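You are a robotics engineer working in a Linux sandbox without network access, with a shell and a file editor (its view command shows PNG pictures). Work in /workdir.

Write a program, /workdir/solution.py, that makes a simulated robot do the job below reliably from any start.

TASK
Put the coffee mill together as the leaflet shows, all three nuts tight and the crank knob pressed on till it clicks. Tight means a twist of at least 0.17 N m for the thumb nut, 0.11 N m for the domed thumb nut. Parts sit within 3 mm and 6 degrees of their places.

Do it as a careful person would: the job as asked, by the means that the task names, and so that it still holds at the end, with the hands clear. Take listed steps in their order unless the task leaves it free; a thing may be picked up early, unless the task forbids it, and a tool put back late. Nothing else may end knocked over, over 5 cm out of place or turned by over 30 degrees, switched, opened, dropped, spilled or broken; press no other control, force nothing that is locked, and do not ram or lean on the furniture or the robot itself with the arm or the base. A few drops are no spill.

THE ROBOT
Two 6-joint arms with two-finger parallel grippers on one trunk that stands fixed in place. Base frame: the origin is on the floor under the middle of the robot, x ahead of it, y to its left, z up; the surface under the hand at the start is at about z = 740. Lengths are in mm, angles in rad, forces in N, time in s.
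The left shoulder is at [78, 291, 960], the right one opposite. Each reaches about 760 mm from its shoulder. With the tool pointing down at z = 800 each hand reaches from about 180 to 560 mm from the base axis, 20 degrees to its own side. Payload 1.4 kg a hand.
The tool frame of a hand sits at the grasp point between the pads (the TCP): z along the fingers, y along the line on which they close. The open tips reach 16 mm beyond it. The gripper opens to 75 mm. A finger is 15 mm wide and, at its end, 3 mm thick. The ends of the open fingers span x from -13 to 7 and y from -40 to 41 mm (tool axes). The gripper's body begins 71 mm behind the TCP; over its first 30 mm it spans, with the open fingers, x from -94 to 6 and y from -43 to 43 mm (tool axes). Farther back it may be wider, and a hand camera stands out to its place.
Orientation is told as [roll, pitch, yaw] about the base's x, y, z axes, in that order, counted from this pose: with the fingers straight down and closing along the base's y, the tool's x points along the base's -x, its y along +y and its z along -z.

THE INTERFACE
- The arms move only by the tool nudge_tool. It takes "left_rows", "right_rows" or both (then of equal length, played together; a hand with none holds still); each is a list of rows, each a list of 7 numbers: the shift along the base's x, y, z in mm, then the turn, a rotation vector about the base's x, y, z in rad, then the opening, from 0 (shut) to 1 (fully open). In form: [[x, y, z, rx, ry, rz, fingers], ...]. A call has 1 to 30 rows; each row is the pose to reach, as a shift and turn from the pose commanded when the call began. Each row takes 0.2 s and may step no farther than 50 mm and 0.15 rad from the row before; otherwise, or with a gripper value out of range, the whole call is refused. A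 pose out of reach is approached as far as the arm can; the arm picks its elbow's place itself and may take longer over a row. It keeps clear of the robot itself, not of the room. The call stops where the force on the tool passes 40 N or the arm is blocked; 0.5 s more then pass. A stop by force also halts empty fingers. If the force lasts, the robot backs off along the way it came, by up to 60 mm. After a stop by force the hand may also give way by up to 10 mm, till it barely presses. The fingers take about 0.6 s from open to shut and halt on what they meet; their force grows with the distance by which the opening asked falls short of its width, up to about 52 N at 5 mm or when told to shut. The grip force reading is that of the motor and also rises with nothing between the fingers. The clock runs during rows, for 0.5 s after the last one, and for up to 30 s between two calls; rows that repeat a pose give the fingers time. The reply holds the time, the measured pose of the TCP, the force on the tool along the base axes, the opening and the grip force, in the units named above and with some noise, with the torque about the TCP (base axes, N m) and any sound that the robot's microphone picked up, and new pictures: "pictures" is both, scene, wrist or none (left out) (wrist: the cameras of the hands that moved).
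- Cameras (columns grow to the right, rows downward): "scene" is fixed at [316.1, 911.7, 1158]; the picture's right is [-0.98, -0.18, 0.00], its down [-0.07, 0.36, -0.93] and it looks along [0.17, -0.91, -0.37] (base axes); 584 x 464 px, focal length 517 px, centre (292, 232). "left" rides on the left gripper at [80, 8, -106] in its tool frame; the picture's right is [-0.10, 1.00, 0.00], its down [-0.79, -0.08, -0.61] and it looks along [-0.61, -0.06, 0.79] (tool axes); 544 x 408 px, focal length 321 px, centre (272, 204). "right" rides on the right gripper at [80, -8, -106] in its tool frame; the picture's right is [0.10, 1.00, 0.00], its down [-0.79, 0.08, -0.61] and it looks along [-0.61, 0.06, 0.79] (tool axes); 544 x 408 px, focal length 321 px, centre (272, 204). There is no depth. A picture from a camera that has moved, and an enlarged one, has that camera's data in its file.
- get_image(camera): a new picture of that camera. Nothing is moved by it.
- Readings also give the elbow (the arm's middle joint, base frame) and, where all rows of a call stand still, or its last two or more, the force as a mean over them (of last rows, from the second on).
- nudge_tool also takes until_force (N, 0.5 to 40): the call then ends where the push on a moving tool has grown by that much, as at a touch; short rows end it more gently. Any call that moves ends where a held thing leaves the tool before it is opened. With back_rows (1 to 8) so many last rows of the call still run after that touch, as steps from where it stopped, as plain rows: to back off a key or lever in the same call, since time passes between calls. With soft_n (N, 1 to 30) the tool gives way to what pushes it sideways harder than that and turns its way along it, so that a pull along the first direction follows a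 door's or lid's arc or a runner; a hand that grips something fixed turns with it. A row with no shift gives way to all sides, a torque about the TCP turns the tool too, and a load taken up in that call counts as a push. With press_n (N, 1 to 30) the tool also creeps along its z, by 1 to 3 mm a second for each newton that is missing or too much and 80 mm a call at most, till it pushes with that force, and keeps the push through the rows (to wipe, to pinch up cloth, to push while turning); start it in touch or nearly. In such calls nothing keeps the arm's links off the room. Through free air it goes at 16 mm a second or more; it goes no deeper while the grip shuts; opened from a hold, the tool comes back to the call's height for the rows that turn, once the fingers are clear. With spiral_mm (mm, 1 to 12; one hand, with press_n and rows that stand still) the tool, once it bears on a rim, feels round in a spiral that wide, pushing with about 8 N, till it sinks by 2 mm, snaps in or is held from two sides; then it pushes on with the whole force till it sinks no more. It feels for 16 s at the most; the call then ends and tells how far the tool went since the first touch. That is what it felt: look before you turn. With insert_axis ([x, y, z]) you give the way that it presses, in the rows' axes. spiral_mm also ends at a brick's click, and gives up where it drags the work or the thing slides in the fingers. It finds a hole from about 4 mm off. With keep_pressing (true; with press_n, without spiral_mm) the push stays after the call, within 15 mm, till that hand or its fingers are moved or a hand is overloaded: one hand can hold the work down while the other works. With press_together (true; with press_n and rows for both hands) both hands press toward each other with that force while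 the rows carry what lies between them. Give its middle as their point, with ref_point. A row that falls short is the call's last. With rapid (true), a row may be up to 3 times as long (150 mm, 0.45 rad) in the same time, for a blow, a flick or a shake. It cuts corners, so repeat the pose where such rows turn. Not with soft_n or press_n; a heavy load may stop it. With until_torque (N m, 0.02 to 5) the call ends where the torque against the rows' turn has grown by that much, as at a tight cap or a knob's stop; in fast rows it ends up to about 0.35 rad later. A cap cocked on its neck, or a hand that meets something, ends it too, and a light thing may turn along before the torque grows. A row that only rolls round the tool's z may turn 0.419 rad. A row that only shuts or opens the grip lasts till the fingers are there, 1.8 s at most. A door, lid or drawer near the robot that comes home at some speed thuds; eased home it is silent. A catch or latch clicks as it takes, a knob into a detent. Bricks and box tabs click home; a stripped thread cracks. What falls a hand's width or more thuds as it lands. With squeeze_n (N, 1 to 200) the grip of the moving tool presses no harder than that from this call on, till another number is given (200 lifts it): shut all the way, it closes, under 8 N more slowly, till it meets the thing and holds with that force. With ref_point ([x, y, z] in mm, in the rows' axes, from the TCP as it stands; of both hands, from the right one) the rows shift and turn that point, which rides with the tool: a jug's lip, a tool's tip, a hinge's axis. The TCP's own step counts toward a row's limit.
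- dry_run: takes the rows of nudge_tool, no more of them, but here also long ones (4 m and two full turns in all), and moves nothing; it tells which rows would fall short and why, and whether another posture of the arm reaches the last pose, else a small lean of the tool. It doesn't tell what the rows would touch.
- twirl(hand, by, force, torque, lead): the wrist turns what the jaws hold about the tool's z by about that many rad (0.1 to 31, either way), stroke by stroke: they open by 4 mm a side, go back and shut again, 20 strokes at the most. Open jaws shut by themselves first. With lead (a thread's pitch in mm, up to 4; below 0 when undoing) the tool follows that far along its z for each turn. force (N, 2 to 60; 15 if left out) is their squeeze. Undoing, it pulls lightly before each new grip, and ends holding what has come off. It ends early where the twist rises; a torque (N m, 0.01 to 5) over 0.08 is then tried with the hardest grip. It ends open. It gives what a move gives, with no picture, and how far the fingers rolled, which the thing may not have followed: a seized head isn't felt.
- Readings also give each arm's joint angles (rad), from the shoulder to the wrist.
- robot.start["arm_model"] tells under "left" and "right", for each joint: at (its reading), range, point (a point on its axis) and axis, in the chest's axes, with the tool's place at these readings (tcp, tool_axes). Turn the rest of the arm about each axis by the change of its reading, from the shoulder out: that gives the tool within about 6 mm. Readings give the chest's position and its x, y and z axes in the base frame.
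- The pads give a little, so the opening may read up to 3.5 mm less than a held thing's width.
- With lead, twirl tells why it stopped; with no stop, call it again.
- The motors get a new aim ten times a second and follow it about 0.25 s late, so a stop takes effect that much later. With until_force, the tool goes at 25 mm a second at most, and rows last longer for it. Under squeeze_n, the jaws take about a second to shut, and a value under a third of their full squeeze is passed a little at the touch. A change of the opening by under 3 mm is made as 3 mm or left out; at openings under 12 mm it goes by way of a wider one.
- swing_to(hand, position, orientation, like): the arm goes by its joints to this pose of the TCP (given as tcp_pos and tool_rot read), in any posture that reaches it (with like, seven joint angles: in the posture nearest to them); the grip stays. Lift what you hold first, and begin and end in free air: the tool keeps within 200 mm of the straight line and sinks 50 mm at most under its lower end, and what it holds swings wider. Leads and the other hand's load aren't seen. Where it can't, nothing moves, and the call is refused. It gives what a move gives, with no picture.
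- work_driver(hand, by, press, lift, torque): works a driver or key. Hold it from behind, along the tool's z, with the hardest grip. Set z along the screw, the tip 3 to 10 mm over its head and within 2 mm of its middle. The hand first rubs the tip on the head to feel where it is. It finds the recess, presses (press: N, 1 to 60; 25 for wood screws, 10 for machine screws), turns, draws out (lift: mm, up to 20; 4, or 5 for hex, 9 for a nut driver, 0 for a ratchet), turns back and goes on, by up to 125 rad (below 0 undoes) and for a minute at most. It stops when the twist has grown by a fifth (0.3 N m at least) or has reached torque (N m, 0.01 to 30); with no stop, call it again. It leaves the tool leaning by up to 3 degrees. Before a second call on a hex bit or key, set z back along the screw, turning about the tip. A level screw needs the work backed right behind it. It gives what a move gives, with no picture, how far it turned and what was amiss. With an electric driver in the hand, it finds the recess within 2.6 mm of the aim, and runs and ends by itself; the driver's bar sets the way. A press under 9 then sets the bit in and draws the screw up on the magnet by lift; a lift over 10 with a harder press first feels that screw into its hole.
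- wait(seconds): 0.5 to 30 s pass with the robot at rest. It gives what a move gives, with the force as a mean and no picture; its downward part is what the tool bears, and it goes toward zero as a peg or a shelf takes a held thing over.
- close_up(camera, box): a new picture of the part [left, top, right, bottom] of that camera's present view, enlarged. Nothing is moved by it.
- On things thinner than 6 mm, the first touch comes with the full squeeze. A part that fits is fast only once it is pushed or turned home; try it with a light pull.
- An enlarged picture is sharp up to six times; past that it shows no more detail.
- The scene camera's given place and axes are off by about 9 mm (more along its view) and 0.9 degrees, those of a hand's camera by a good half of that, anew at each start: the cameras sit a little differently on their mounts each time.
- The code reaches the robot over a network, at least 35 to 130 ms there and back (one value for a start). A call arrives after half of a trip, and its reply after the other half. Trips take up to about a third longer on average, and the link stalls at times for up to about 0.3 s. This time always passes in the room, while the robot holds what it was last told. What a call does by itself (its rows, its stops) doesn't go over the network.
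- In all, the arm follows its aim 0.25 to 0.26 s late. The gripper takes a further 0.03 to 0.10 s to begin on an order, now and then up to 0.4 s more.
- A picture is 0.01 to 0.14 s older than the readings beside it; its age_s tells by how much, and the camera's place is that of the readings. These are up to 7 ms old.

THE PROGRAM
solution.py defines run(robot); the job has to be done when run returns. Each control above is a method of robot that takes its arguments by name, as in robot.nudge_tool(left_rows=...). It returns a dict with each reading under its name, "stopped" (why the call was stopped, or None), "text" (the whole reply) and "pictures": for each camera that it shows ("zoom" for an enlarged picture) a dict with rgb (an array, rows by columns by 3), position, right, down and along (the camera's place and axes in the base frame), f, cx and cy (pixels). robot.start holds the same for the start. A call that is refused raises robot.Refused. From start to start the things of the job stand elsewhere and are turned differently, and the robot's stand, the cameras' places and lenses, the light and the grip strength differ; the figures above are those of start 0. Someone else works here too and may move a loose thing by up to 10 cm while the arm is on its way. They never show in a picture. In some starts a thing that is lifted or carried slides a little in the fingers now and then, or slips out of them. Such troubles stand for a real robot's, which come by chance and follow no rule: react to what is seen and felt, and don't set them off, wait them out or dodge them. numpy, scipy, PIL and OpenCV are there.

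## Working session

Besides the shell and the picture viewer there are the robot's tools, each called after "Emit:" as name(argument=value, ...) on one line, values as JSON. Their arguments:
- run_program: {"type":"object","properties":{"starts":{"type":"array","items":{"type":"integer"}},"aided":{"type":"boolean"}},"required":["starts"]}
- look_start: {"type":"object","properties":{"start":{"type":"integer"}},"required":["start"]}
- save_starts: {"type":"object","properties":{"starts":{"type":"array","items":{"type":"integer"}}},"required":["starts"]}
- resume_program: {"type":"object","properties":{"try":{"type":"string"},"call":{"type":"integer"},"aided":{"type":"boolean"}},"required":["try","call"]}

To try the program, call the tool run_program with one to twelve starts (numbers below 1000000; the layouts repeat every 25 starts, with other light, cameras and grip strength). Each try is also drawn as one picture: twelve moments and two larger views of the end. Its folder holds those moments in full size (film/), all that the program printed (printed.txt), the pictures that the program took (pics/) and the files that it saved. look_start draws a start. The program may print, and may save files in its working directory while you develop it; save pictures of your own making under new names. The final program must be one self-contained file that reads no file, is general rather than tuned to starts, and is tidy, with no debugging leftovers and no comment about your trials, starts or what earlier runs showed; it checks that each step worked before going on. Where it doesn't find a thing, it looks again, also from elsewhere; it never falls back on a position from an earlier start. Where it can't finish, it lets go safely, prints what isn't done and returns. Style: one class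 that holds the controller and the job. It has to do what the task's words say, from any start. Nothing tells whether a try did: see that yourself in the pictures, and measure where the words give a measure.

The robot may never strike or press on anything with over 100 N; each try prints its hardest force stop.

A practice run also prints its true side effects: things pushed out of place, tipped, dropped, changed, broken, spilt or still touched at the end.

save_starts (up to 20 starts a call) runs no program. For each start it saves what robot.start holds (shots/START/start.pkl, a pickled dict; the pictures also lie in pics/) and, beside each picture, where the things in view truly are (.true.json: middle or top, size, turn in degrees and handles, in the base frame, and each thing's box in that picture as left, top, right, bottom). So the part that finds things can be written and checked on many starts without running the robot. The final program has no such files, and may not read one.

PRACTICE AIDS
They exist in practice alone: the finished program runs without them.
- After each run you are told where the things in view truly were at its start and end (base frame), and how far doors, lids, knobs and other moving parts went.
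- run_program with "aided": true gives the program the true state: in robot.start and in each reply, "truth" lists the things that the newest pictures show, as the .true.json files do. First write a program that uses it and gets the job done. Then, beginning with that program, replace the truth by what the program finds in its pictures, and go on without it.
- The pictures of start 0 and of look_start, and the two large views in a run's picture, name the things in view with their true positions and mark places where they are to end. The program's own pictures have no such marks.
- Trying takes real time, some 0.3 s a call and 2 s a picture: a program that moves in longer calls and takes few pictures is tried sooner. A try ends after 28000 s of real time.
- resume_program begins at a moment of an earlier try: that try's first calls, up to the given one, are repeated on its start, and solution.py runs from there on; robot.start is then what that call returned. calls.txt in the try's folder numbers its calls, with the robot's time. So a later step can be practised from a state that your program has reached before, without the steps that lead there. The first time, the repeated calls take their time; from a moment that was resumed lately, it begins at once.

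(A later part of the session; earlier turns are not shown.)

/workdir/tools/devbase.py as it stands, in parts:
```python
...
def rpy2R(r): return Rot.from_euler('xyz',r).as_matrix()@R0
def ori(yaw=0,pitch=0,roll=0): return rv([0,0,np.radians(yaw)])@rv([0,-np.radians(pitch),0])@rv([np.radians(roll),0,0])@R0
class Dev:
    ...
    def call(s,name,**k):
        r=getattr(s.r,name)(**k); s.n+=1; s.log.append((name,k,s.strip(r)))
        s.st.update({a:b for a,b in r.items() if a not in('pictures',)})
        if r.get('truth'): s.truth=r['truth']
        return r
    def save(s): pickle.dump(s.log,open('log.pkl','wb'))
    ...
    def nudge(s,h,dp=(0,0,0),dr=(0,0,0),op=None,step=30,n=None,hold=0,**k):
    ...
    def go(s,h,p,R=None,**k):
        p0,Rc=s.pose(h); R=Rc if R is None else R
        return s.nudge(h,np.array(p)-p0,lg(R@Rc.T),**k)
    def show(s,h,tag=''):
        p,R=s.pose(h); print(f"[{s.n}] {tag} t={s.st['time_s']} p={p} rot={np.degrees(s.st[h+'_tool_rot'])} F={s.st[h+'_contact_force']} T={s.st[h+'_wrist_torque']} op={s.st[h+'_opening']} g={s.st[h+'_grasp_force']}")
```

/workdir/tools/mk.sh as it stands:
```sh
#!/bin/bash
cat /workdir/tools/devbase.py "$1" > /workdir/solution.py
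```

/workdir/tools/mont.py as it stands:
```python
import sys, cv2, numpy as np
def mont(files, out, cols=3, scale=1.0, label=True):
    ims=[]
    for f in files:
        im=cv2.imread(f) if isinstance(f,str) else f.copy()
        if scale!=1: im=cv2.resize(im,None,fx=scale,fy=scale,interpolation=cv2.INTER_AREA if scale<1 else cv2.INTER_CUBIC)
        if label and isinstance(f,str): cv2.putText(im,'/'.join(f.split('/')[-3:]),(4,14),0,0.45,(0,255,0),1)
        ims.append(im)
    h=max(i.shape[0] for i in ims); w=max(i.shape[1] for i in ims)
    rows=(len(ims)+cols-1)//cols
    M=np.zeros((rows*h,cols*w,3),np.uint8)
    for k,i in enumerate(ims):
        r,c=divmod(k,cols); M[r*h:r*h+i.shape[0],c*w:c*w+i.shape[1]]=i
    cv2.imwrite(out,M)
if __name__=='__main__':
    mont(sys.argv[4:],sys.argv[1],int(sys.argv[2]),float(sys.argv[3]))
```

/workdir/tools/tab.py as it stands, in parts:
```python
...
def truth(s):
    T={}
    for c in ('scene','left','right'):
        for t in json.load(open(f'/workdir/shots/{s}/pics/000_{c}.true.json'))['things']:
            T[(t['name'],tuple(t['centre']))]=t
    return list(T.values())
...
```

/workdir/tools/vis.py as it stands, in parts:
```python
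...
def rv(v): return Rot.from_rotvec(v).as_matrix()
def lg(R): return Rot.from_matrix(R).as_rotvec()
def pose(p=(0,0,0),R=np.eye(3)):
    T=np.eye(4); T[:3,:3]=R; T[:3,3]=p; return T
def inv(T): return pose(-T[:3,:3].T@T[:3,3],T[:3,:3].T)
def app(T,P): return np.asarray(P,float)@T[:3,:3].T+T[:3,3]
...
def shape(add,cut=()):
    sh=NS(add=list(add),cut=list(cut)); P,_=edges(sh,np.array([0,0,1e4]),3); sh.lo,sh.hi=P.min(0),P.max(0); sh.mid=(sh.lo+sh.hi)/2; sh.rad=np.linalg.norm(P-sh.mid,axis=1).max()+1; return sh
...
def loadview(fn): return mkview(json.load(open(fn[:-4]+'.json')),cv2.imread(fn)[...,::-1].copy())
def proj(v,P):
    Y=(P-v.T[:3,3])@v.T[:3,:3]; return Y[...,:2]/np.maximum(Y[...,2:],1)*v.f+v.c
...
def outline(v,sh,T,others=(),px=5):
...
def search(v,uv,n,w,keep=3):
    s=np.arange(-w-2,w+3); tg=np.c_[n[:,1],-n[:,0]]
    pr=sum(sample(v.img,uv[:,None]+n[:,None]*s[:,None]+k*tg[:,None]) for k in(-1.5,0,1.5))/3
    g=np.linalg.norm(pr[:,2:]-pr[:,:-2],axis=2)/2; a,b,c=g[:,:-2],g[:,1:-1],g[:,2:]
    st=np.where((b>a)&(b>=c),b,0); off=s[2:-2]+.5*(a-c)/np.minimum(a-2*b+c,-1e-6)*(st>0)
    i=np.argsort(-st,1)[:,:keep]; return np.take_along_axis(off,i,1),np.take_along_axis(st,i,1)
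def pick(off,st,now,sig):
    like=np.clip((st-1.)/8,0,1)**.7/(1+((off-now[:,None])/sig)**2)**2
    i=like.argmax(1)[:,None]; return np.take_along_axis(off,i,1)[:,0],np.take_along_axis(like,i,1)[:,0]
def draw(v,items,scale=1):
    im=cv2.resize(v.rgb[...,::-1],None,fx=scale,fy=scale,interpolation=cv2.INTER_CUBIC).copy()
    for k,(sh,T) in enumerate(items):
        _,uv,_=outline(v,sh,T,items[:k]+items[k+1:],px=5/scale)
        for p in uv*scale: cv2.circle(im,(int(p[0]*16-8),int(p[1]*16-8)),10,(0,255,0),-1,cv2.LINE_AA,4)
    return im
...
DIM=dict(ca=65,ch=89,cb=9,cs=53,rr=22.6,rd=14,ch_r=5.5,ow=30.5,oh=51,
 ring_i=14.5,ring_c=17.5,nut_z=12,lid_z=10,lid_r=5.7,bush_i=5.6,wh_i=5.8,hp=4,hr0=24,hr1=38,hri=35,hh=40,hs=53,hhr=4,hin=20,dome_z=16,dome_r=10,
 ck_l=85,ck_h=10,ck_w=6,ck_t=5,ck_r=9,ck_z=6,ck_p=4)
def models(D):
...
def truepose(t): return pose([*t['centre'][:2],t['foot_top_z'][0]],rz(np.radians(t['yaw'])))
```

View /workdir/viz/m1.png

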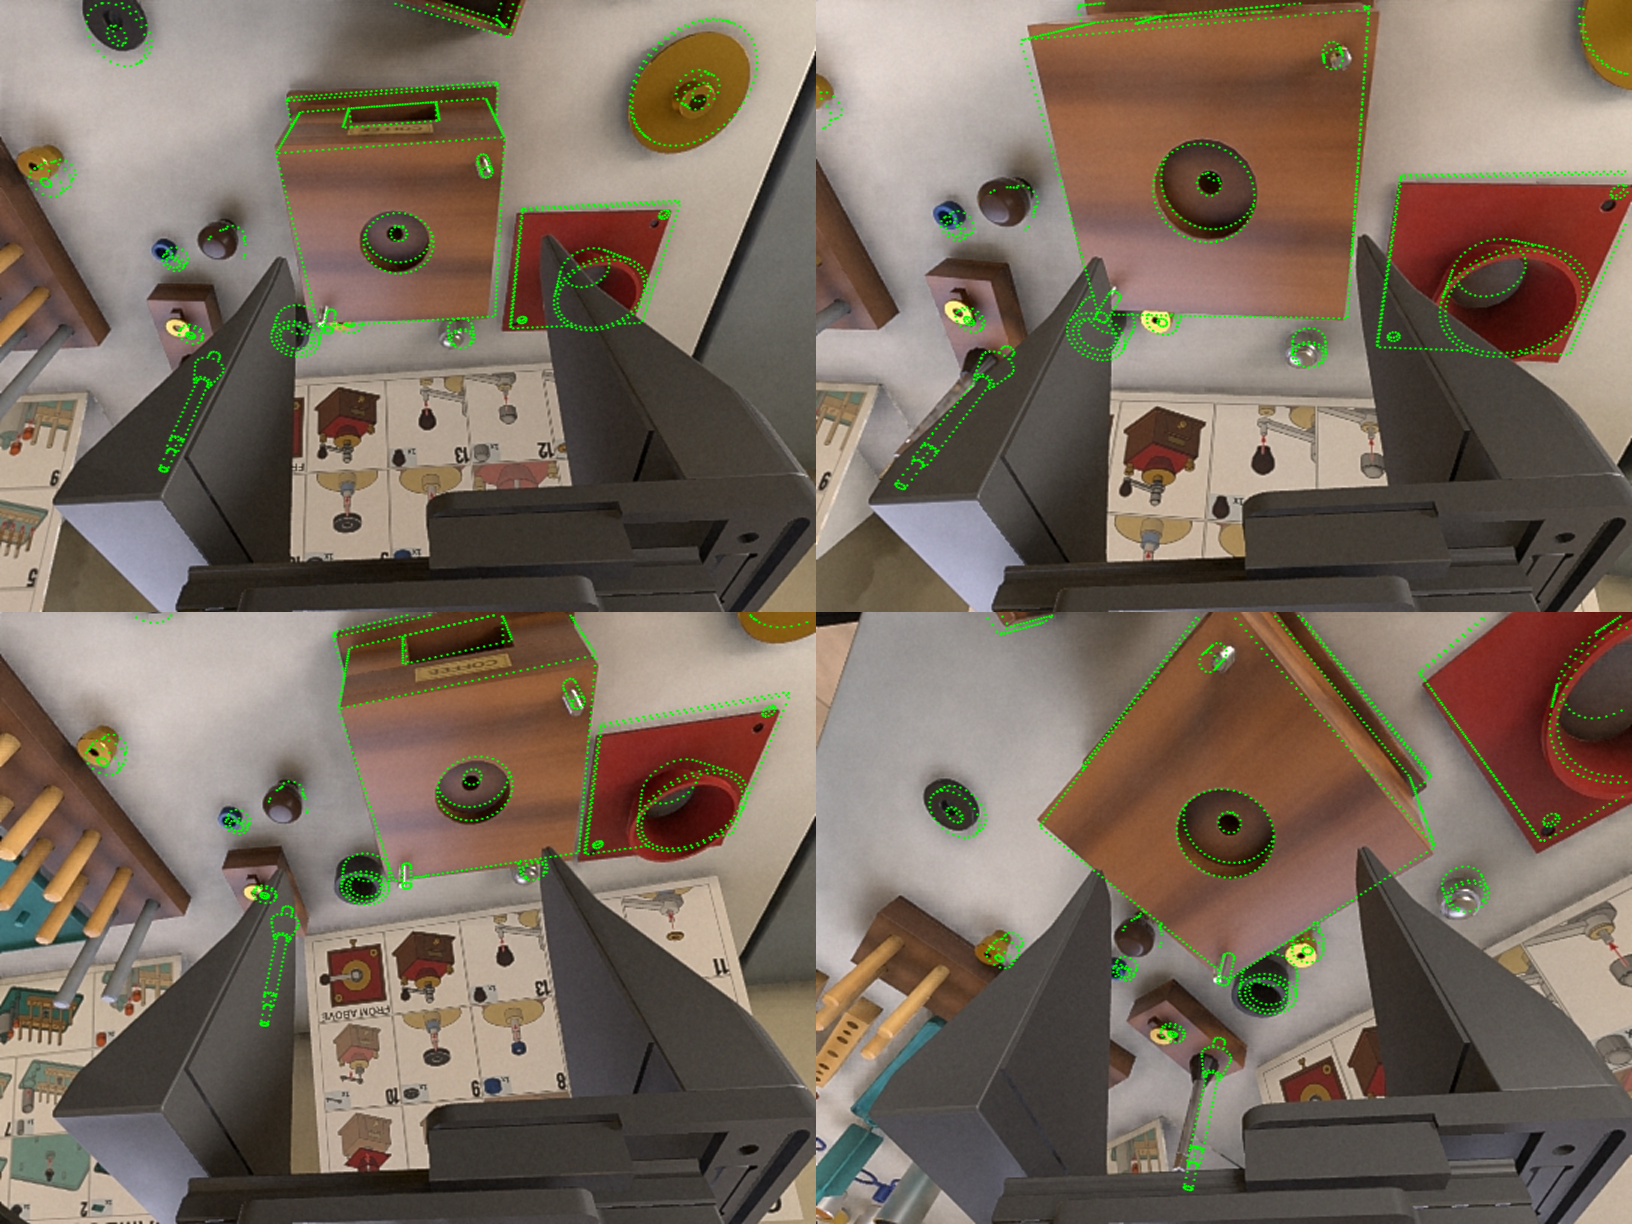

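```bash
cd /workdir; cat >> tools/vis.py <<'E'
def fit(build,x,sig,widths=(12,6,3,2),x0=None,verbose=False,px=5):
    """build(x) -> [(view,[(shape,T),...])]; sig: prior sigmas about x0"""
    x=np.array(x,float); x0=x.copy() if x0 is None else np.array(x0,float); sig=np.array(sig,float)
    for w in widths:
        obs=[]
        for a,(v,items) in enumerate(build(x)):
            for b,(sh,T) in enumerate(items):
                P,uv,n=outline(v,sh,T,items[:b]+items[b+1:],px)
                if len(P): obs.append((a,b,P,uv,n,*search(v,uv,n,w)))
        if not obs: return x,None
        off=np.concatenate([o[5] for o in obs]); st=np.concatenate([o[6] for o in obs])
        def now(x):
            B=build(x); return np.concatenate([((proj(B[a][0],app(B[a][1][b][1],P))-uv)*n).sum(1) for a,b,P,uv,n,_,_ in obs])
        r=now(x); Jm=np.array([(now(x+np.eye(len(x))[i]*sig[i]*1e-3)-r)/1e-3 for i in range(len(x))]).T
        d=np.zeros(len(x))
        for s in np.geomspace(w*.6,max(w*.25,.7),8):
            o,wt=pick(off,st,r+Jm@d,s); wt=wt/max(s,1.5)**2
            H=Jm.T@(Jm*wt[:,None])+np.eye(len(x)); d=np.linalg.solve(H,Jm.T@(wt*(o-r))-(x-x0)/sig)
        x=x+d*sig; res=o-r-Jm@d; good=(np.abs(res)<1.2)&(wt>0)
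        if verbose: print(w,len(r),good.mean().round(2),np.sqrt(np.mean(res[good]**2)).round(2))
    return x,NS(n=len(r),good=good.mean(),rms=np.sqrt(np.mean(res[good]**2)),cov=np.linalg.inv(H)*np.outer(sig,sig))
def moved(v,x):
    w=NS(**vars(v)); w.T=pose(v.T[:3,3]+x[:3],rv(x[3:6])@v.T[:3,:3]); return w
def roughmask(v):
    m=np.zeros(v.img.shape[:2],np.uint8)
    cv2.fillPoly(m,[np.array([(186,166),(200,175),(202,370),(280,370),(280,325),(395,315),(357,200),(358,152),(370,152),(544,300),(544,408),(90,408),(30,335),(130,230)])],1)
    v.mask=m; return v
E
cat > /tmp/a3.py <<'E'
import sys,pickle,glob; sys.path.insert(0,'tools')
from vis import *; from mont import mont; from tab import truth
np.set_printoptions(precision=2,suppress=True,linewidth=170)
M=models(DIM); items=[(M[t['name']],truepose(t)) for t in truth(12) if t['name'] in M]
fs=sorted(glob.glob('runs/005_start12/pics/*left.png'))
out=[];ims=[]
for f in fs:
    v=roughmask(loadview(f))
    x,q=fit(lambda x:[(moved(v,x),items)],np.zeros(6),[10]*3+[.08]*3,(16,12,8,6,3,2),px=4)
    print(f[-12:],x[:3],np.degrees(x[3:]),q.n,round(q.good,2),round(q.rms,2)); out.append((f,x)); ims.append(draw(moved(v,x),items,1.5))
pickle.dump(out,open('/tmp/cams.pkl','wb'))
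mont([ims[i] for i in(0,1,2,4)],'viz/m1.png',2)
E
time python3 /tmp/a3.py
```

```text
000_left.png [ 1.22 -5.49 -0.63] [0.3  0.02 2.36] 1023 0.83 0.57
043_left.png [ 1.58 -5.57  0.75] [0.41 0.48 2.24] 926 0.75 0.56
044_left.png [ 0.09 -5.32 -0.43] [0.03 0.34 2.2 ] 905 0.82 0.54
046_left.png [ 5.67 -5.13 -1.83] [ 0.61 -0.2   2.31] 860 0.82 0.58
047_left.png [-1.29 -5.01  1.46] [0.91 0.7  2.09] 1108 0.79 0.54
049_left.png [ 1.48 -6.83 -2.7 ] [ 0.34 -0.39  2.49] 1006 0.86 0.6
050_left.png [ 1.81 -5.37  0.42] [0.35 0.5  2.31] 1057 0.85 0.6
051_left.png [-0.65 -4.79 -0.96] [-0.07  0.31  2.44] 962 0.8 0.55
053_left.png [-0.3  -5.82 -0.5 ] [0.39 0.04 2.12] 996 0.86 0.6
054_left.png [-5.44 -2.11  0.35] [0.5  0.93 2.18] 1057 0.78 0.56
055_left.png [-1.28 -4.74  0.  ] [0.59 0.01 2.39] 1183 0.84 0.56
057_left.png [-0.1  -4.79  1.05] [0.79 0.26 2.4 ] 1241 0.86 0.56
058_left.png [-3.93 -2.84  1.72] [0.41 1.35 2.16] 1222 0.81 0.52
059_left.png [-2.35 -3.4  -0.13] [-0.43  0.74  2.17] 1039 0.8 0.57
061_left.png [ 6.82 -3.53 -1.92] [ 0.32 -0.55  2.62] 1222 0.84 0.53
062_left.png [-1.09 -5.06  0.11] [0.23 0.5  2.54] 1188 0.8 0.56
064_left.png [ 3.6  -3.38 -0.44] [-0.44 -0.05  2.18] 1085 0.8 0.57
065_left.png [-4.4  -2.89  0.77] [0.01 1.24 2.13] 1112 0.8 0.56
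067_left.png [ 2.6  -3.86  0.17] [-0.46  0.21  2.3 ] 1009 0.78 0.54
068_left.png [-5.11 -1.68  1.  ] [0.66 0.88 2.21] 842 0.82 0.56
070_left.png [ 3.9  -4.66 -1.93] [ 0.12 -0.4   2.57] 1024 0.81 0.55
071_left.png [-2.1  -4.88 -1.38] [0.41 0.05 2.64] 1117 0.81 0.57
073_left.png [ 4.05 -3.99  0.53] [0.15 0.44 2.16] 1088 0.84 0.55
074_left.png [ 4.08 -4.08 -0.17] [-0.03  0.32  2.51] 1003 0.81 0.59
075_left.png [ 6.47 -4.12 -1.27] [ 0.3  -0.08  2.65] 1270 0.85 0.54
real	0m6.903s
user	0m6.994s
sys	0m0.088s
```

View /workdir/viz/m1.png

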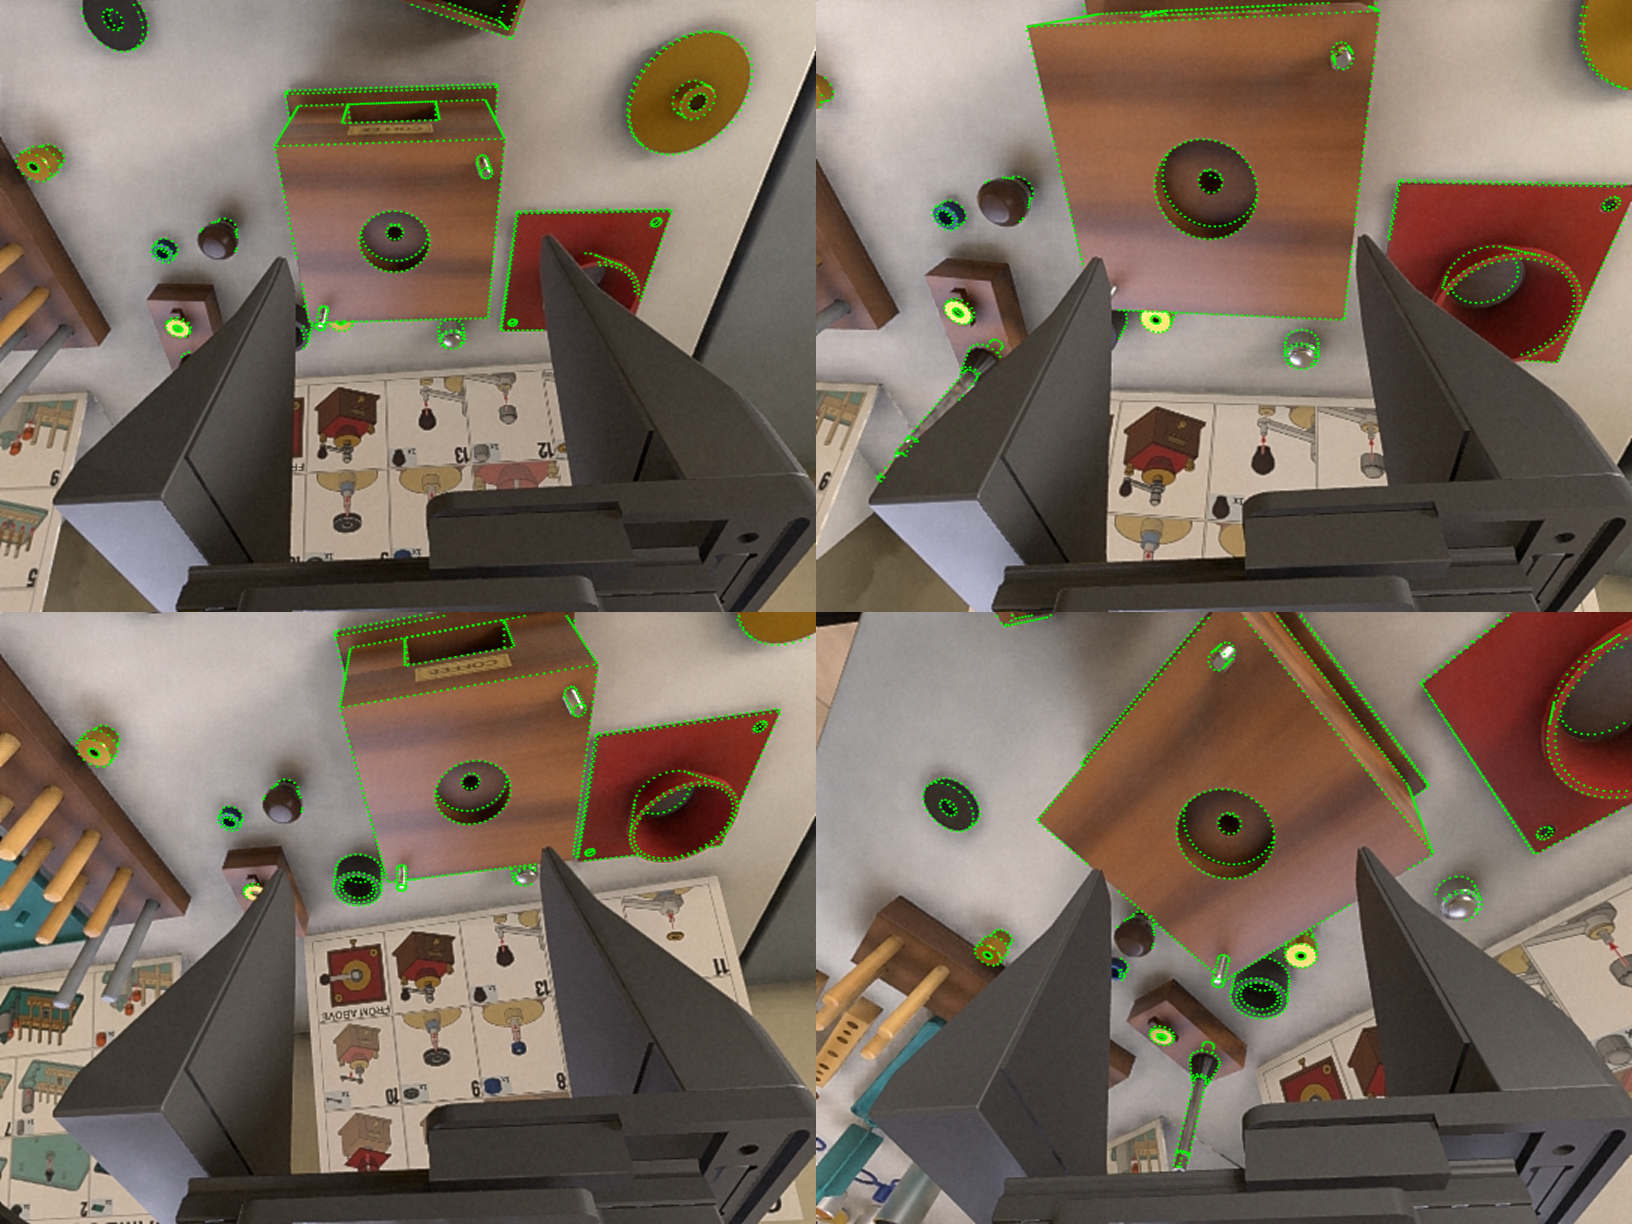

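```bash
cd /workdir; cat > /tmp/a4.py <<'E'
import sys,pickle,glob; sys.path.insert(0,'tools')
from vis import *; from kin import Arm,J,rpy2R
from scipy.optimize import least_squares
np.set_printoptions(precision=2,suppress=True,linewidth=170)
log=pickle.load(open('runs/005_start12/log.pkl','rb')); cams=pickle.load(open('/tmp/cams.pkl','rb'))
st=log[0][2]; A=Arm(st['arm_model']['left'],st['chest position'])
rs=[(i,r) for i,(n,k,r) in enumerate(log) if 'left' in r['pictures']]
D=[]
for (i,r),(f,x) in zip(rs,cams):
    v=loadview(f); q=np.array(r['left_joint angles'])[J]
    Tt=pose(r['left_tcp_pos'],rpy2R(r['left_tool_rot']))
    qp=np.array(log[max(i-1,0)][2]['left_joint angles'])[J]
    D.append((q,v.T,moved(v,x).T,inv(Tt)@v.T,np.sign(q-qp)))
Ms=np.array([d[3] for d in D]); print(Ms[:,:3,3].mean(0),Ms[:,:3,3].std(0))
Mn=Ms[3]
qs=[A.ik((d[1]@inv(Mn))[:3,3],(d[1]@inv(Mn))[:3,:3],d[0])[0] for d in D]
def grav(q):
    t,R,P,Ax=A.fk(q,True); pts=[(P[1]+P[2])/2,(P[2]+P[3])/2,P[4],P[5]+R[:,2]*40]; ms=[1.4,1.,.5,.9]; first=[1,2,3,5]
    return np.array([sum(m*Ax[j]@np.cross(p-P[j],[0,0,-9.8e-3]) for p,m,f in zip(pts,ms,first) if f>=j) for j in range(6)])
G=np.array([grav(q) for q in qs]); print(G.mean(0),G.std(0))
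def res(x,use):
    out=[]
    for q,d,g in zip(qs,D,G):
        dq=x[:6]+use[0]*x[12:18]*(g-G.mean(0))+use[1]*x[18:24]*d[4]
        T=pose(*A.fk(q+dq))@Mn@pose(x[6:9],rv(x[9:12]))
        E=inv(T)@d[2]
        c=np.array([0,0,280.]) # compare at scene depth
        out.append(np.r_[(app(E,c)-c)/[.3,.3,.5],np.degrees(lg(E[:3,:3]))/[.15,.15,.06]])
    return np.r_[np.ravel(out),x/np.r_[[.03]*6,[4]*3,[.01]*3,[.01]*12]]
for use in[(0,0),(1,0),(0,1),(1,1)]:
    r=least_squares(res,np.zeros(24),args=(use,),loss='soft_l1',x_scale='jac'); x=r.x
    e=r.fun[:-24].reshape(-1,6)*[.3,.3,.5,.15,.15,.06]
    print(use,'off',np.degrees(x[:6]),'mount',x[6:9],np.degrees(x[9:12]),'sag',x[12:18]*1000,'play',x[18:24]*1000,'rms',np.sqrt((e**2).mean(0)))
print(np.c_[e,[d[4] for d in D]])
E
python3 /tmp/a4.py
```

```text
[  80.04    8.1  -106.61] [0.24 0.38 0.19]
[ 0.    6.28  4.98  0.32 -0.   -0.  ] [0.   1.64 0.24 0.25 0.08 0.  ]
(0, 0) off [-0.14  0.01  0.82 -0.65  0.56  2.15] mount [-1.5   3.83 -0.94] [ 0.27 -0.19 -0.27] sag [0. 0. 0. 0. 0. 0.] play [0. 0. 0. 0. 0. 0.] rms [0.88 0.95 0.53 0.17 0.17 0.14]
(1, 0) off [-0.13 -0.01  0.12  0.04  0.58  2.15] mount [-1.4   1.68  1.12] [ 0.33 -0.19 -0.27] sag [-0.   -0.34 -0.89 13.2  -8.49 -0.  ] play [0. 0. 0. 0. 0. 0.] rms [0.57 0.73 0.39 0.15 0.16 0.11]
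(0, 1) off [-0.19  0.28  0.45 -0.47  0.45  2.08] mount [-1.43  2.84 -1.28] [ 0.15 -0.13 -0.22] sag [-0.  0. -0.  0.  0.  0.] play [-1.92 -1.78 -0.01 -1.37  0.05 -0.17] rms [0.59 0.82 0.47 0.13 0.13 0.1 ]
(1, 1) off [-0.16  0.24  0.03 -0.02  0.52  2.11] mount [-1.42  1.55  0.04] [ 0.21 -0.16 -0.25] sag [ 0.   -0.22  0.88 10.83 -4.56  0.  ] play [-1.78 -1.5  -0.43 -0.11 -0.37  0.  ] rms [0.5  0.63 0.38 0.14 0.13 0.09]
[[ 0.08 -0.22 -0.52 -0.12  0.02  0.02  0.    0.    0.    0.    0.    0.  ]
 [-0.2   0.21 -0.03  0.02  0.01 -0.02 -1.    1.   -1.   -1.   -1.   -1.  ]
 [-1.09 -0.63 -0.73 -0.06 -0.18  0.2   1.   -1.    1.    1.    1.    1.  ]
 [-0.25  1.05  0.54  0.04  0.12 -0.07 -1.    1.   -1.    1.   -1.    1.  ]
 [-0.04  0.25  0.03  0.24 -0.04  0.01 -1.   -1.    1.   -1.   -1.   -1.  ]
 [-0.73 -0.32 -0.15 -0.04  0.13  0.01  1.   -1.   -1.    1.    1.    1.  ]
 [ 0.66 -0.05 -0.78 -0.02  0.1   0.02 -1.   -1.    1.   -1.   -1.   -1.  ]
 [ 0.09 -0.36  0.18 -0.    0.01  0.03  1.   -1.    1.   -1.    1.   -1.  ]
 [-0.34 -0.47 -0.18 -0.12 -0.    0.19 -1.    1.   -1.    1.   -1.    1.  ]
 [-0.33 -0.08 -0.08  0.04 -0.06  0.09 -1.   -1.    1.   -1.   -1.   -1.  ]
 [ 0.07  0.48  0.66  0.04  0.    0.06  1.    1.   -1.    1.    1.    1.  ]
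 [ 1.59  0.18 -0.09  0.11  0.16 -0.19 -1.    1.    1.   -1.   -1.    1.  ]
 [ 0.18  0.37 -0.21  0.08 -0.1  -0.11 -1.   -1.    1.   -1.   -1.   -1.  ]
 [-0.42  1.38  0.17 -0.47 -0.25  0.05  1.   -1.    1.   -1.    1.    1.  ]
 [ 0.35  1.16  0.69 -0.17  0.2  -0.09  1.    1.   -1.    1.    1.    1.  ]
 [ 0.54 -0.24  0.08  0.08  0.09  0.04  1.   -1.    1.   -1.    1.   -1.  ]
 [-0.14 -0.44 -0.26 -0.1  -0.21  0.03  1.    0.    1.   -1.    1.    1.  ]
 [ 0.36  1.41  0.23 -0.15 -0.1   0.02 -1.   -1.    1.   -1.   -1.   -1.  ]
 [-0.26 -0.12  0.06 -0.02 -0.17 -0.06  1.    1.   -1.   -1.    1.    1.  ]
 [-0.12 -0.44  0.21  0.17 -0.14 -0.04 -1.    1.   -1.   -1.   -1.   -1.  ]
 [ 0.46 -0.05  0.6  -0.01  0.14 -0.05  1.    1.   -1.    1.    1.    1.  ]
 [ 0.14 -1.33 -0.04  0.21  0.13 -0.05  1.   -1.    1.   -1.    1.   -1.  ]
 [-0.07  0.14 -0.29  0.08 -0.07  0.06 -1.    1.   -1.   -1.   -1.    1.  ]
 [-0.07  0.2  -0.27  0.01 -0.06 -0.1   1.   -1.    1.   -1.    1.    1.  ]
 [ 0.2  -0.05  0.21 -0.01  0.25 -0.03  1.    1.   -1.    1.    1.    1.  ]]
```

```bash
cd /workdir; cat > /tmp/a5.py <<'E'
import sys; sys.path.insert(0,'tools')
from mont import *
ims=[]
for s in range(25):
    im=cv2.imread(f'shots/{s}/pics/000_left.png'); cv2.drawMarker(im,(188,172),(0,255,0),0,7); cv2.drawMarker(im,(364,157),(0,255,0),0,7); cv2.putText(im,str(s),(5,20),0,.7,(0,255,0),2); ims.append(im)
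mont(ims[2:18],'viz/m1.png',4,.8)
E
python3 /tmp/a5.py
```

```text
(no output)
```

View /workdir/viz/m1.png

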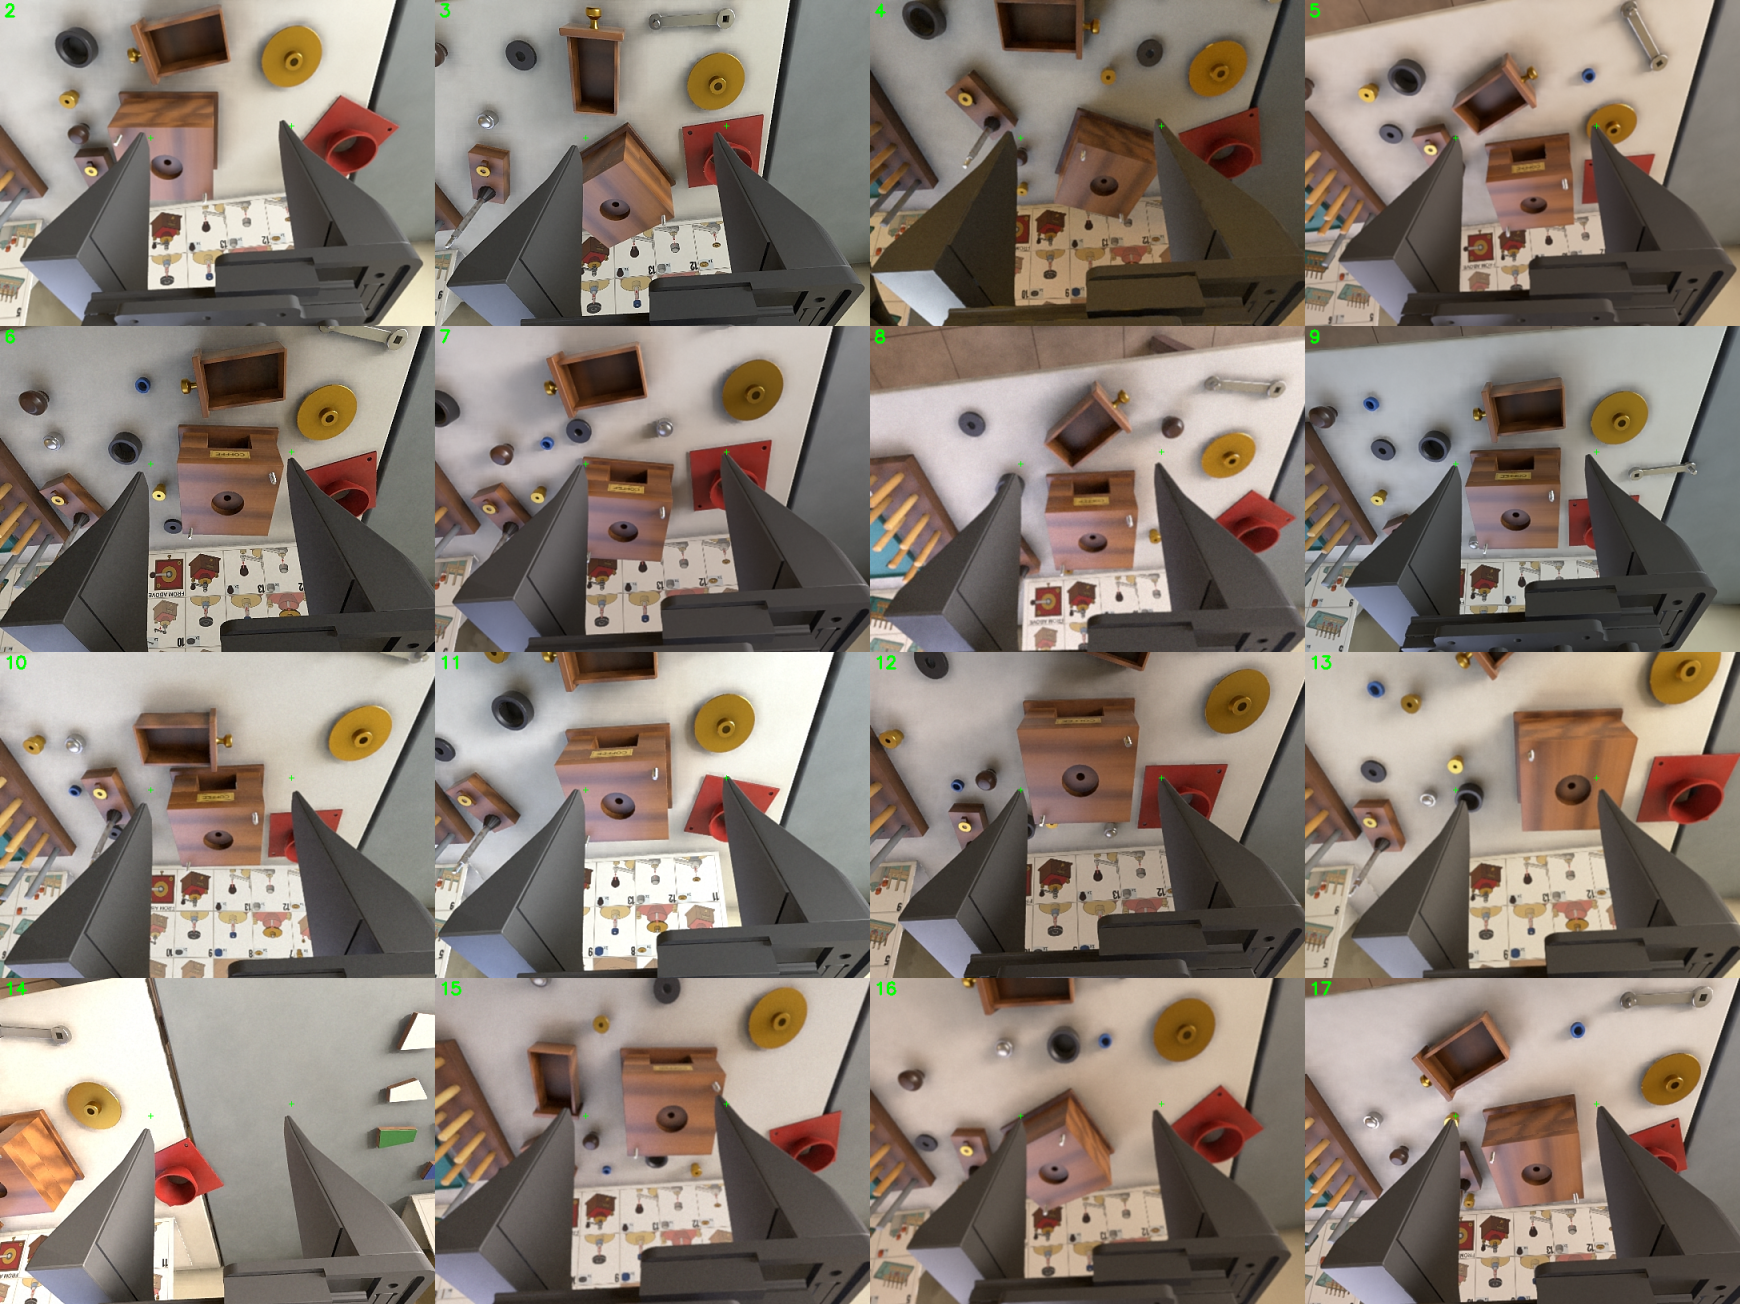

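```bash
cd /workdir; cat > exp/e2.py <<'E'
def zoomat(d,cam,P,half):
    c=d.r.start['pictures']['scene']; Y=(np.array(P)-c['position'])@np.array([c['right'],c['down'],c['along']]).T
    u,v=Y[:2]/Y[2]*c['f']+[c['cx'],c['cy']]; w=half*c['f']/Y[2]
    return d.call('close_up',camera=cam,box=[int(max(0,u-w*1.26)),int(max(0,v-w)),int(min(584,u+w*1.26)),int(min(464,v+w))])
def run(robot):
    d=Dev(robot)
    d.go('left',[300,300,1000],ori(0,0))
    for h in ('right',):
        d.go(h,[330,-130,930],ori(0,0))
        for op in (1,.66,.33,0):
            d.nudge(h,op=op,hold=4,pictures='wrist'); d.show(h)
            d.call('close_up',camera=h,box=[150,130,400,318])
        for yaw,op in((-28,0),(-28,.5),(15,.5),(62,.5),(62,0)):
            d.go(h,[330,-130,930],ori(yaw,0),op=op,hold=3); d.show(h)
            zoomat(d,'scene',np.array(d.pose(h)[0])+[0,0,35],75)
        zoomat(d,'scene',np.array(d.pose(h)[0])+[0,0,0],25)
    d.save()
E
tools/mk.sh exp/e2.py
```

```text
(no output)
```

Emit:
run_program(starts=[1], aided=true)

```text
start 1: the program ran to its end; ended at 22 s after 21 calls; force stops 0; side effects: none; picture: runs/006_start1/film.png
truly, at the start (base frame, mm): coffee mill case middle [531.0, 86.0, 794.0], turned 81.0 degrees; mill drawer middle [371.0, 74.0, 763.0], turned 1.0 degrees; grinding ring middle [437.0, -56.0, 752.0], turned 104.0 degrees; spindle middle [680.0, -116.0, 813.0], turned -100.0 degrees; hopper middle [608.0, 293.0, 760.0], turned -166.0 degrees; hopper lid middle [441.0, 258.0, 751.0], turned 89.0 degrees; bush middle [531.0, -187.0, 745.0], turned 178.0 degrees; setting wheel middle [456.0, -169.0, 744.0], turned 76.0 degrees; crank middle [360.0, 231.0, 750.0], turned 101.0 degrees; washer middle [629.0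, -107.0, 774.0], turned -100.0 degrees; thumb nut middle [349.0, -121.0, 752.0], turned 128.0 degrees; thumb nut middle [674.0, 27.0, 752.0], turned 58.0 degrees; domed thumb nut middle [413.0, 185.0, 751.0], turned 0.0 degrees; crank knob middle [541.0, -49.0, 757.0], turned 37.0 degrees; bamboo peg middle [415.0, -255.0, 790.0], turned -90.0 degrees; bamboo peg middle [457.0, -255.0, 790.0], turned -90.0 degrees
truly, at the end (base frame, mm): coffee mill case middle [531.0, 86.0, 794.0], turned 81.0 degrees; mill drawer middle [371.0, 74.0, 763.0], turned 1.0 degrees; grinding ring middle [437.0, -56.0, 752.0], turned 104.0 degrees; spindle middle [680.0, -116.0, 813.0], turned -100.0 degrees; hopper middle [608.0, 293.0, 760.0], turned -166.0 degrees; hopper lid middle [441.0, 258.0, 751.0], turned 89.0 degrees; bush middle [531.0, -187.0, 745.0], turned 178.0 degrees; setting wheel middle [456.0, -169.0, 744.0], turned 76.0 degrees; crank middle [360.0, 231.0, 750.0], turned 101.0 degrees; washer middle [629.0, -107.0, 774.0], turned -100.0 degrees; thumb nut middle [349.0, -121.0, 752.0], turned 128.0 degrees; thumb nut middle [674.0, 27.0, 752.0], turned 58.0 degrees; domed thumb nut middle [413.0, 185.0, 751.0], turned 0.0 degrees; crank knob middle [541.0, -49.0, 757.0], turned 37.0 degrees; bamboo peg middle [415.0, -255.0, 790.0], turned -90.0 degrees; bamboo peg middle [457.0, -255.0, 790.0], turned -90.0 degrees
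[3]  t=4.7 p=[ 330.3 -128.6  936.3] rot=[ 0.17 -0.8  -0.11] F=[1.2, 1.0, 3.1] T=[-0.06, 0.05, -0.04] op=75.0 g=0.0
[5]  t=6.6 p=[ 330.7 -128.8  936.1] rot=[ 0.17 -0.8  -0.23] F=[0.9, 1.5, 2.6] T=[-0.05, 0.05, -0.04] op=50.0 g=0.1
[7]  t=8.6 p=[ 330.7 -128.9  935.6] rot=[ 0.17 -0.8  -0.23] F=[0.6, 1.8, 3.0] T=[0.0, 0.07, -0.01] op=25.1 g=0.2
[9]  t=10.6 p=[ 330.8 -128.8  934.9] rot=[ 0.17 -0.8  -0.23] F=[1.1, 0.5, 2.4] T=[-0.06, 0.01, -0.03] op=0.0 g=46.1
[11]  t=12.8 p=[ 330.4 -131.4  920.9] rot=[ -1.38   0.92 -27.1 ] F=[6.0, 4.3, 1.6] T=[-0.09, 0.02, 0.06] op=0.0 g=45.7
[13]  t=14.4 p=[ 330.6 -130.4  929.6] rot=[  0.23  -0.11 -28.02] F=[6.7, 4.5, 1.2] T=[-0.07, 0.0, 0.06] op=37.9 g=0.1
[15]  t=16.9 p=[ 328.2 -131.8  935.8] rot=[ 0.8  -0.63 13.58] F=[-4.9, -2.4, -1.1] T=[-0.06, -0.07, -0.07] op=37.9 g=0.0
[17]  t=19.7 p=[ 331.5 -126.5  933. ] rot=[ 0.29 -0.52 61.99] F=[-1.2, -0.1, 0.9] T=[0.06, 0.01, -0.07] op=37.9 g=0.0
[19]  t=21.3 p=[ 329.3 -128.9  930.4] rot=[ 0.29  0.17 61.99] F=[1.1, 0.7, 1.9] T=[0.02, 0.13, -0.03] op=0.0 g=46.0
```

```bash
cd /workdir; ls runs/006_start1/pics/*.png | xargs -n1 basename | tr '\n' ' '; F=($(ls runs/006_start1/pics/*.png)); python3 tools/mont.py viz/m1.png 2 1.6 ${F[3]} ${F[7]} ${F[8]} ${F[10]};  python3 tools/mont.py viz/m2.png 3 1 ${F[@]:11:6}
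```

```text
000_left.png 000_right.png 000_scene.png 003_right.png 004_zoom.png 005_right.png 007_zoom.png 008_right.png 009_zoom.png 010_right.png 011_zoom.png 014_zoom.png 016_zoom.png 018_zoom.png 021_zoom.png 023_zoom.png 024_zoom.png 
```

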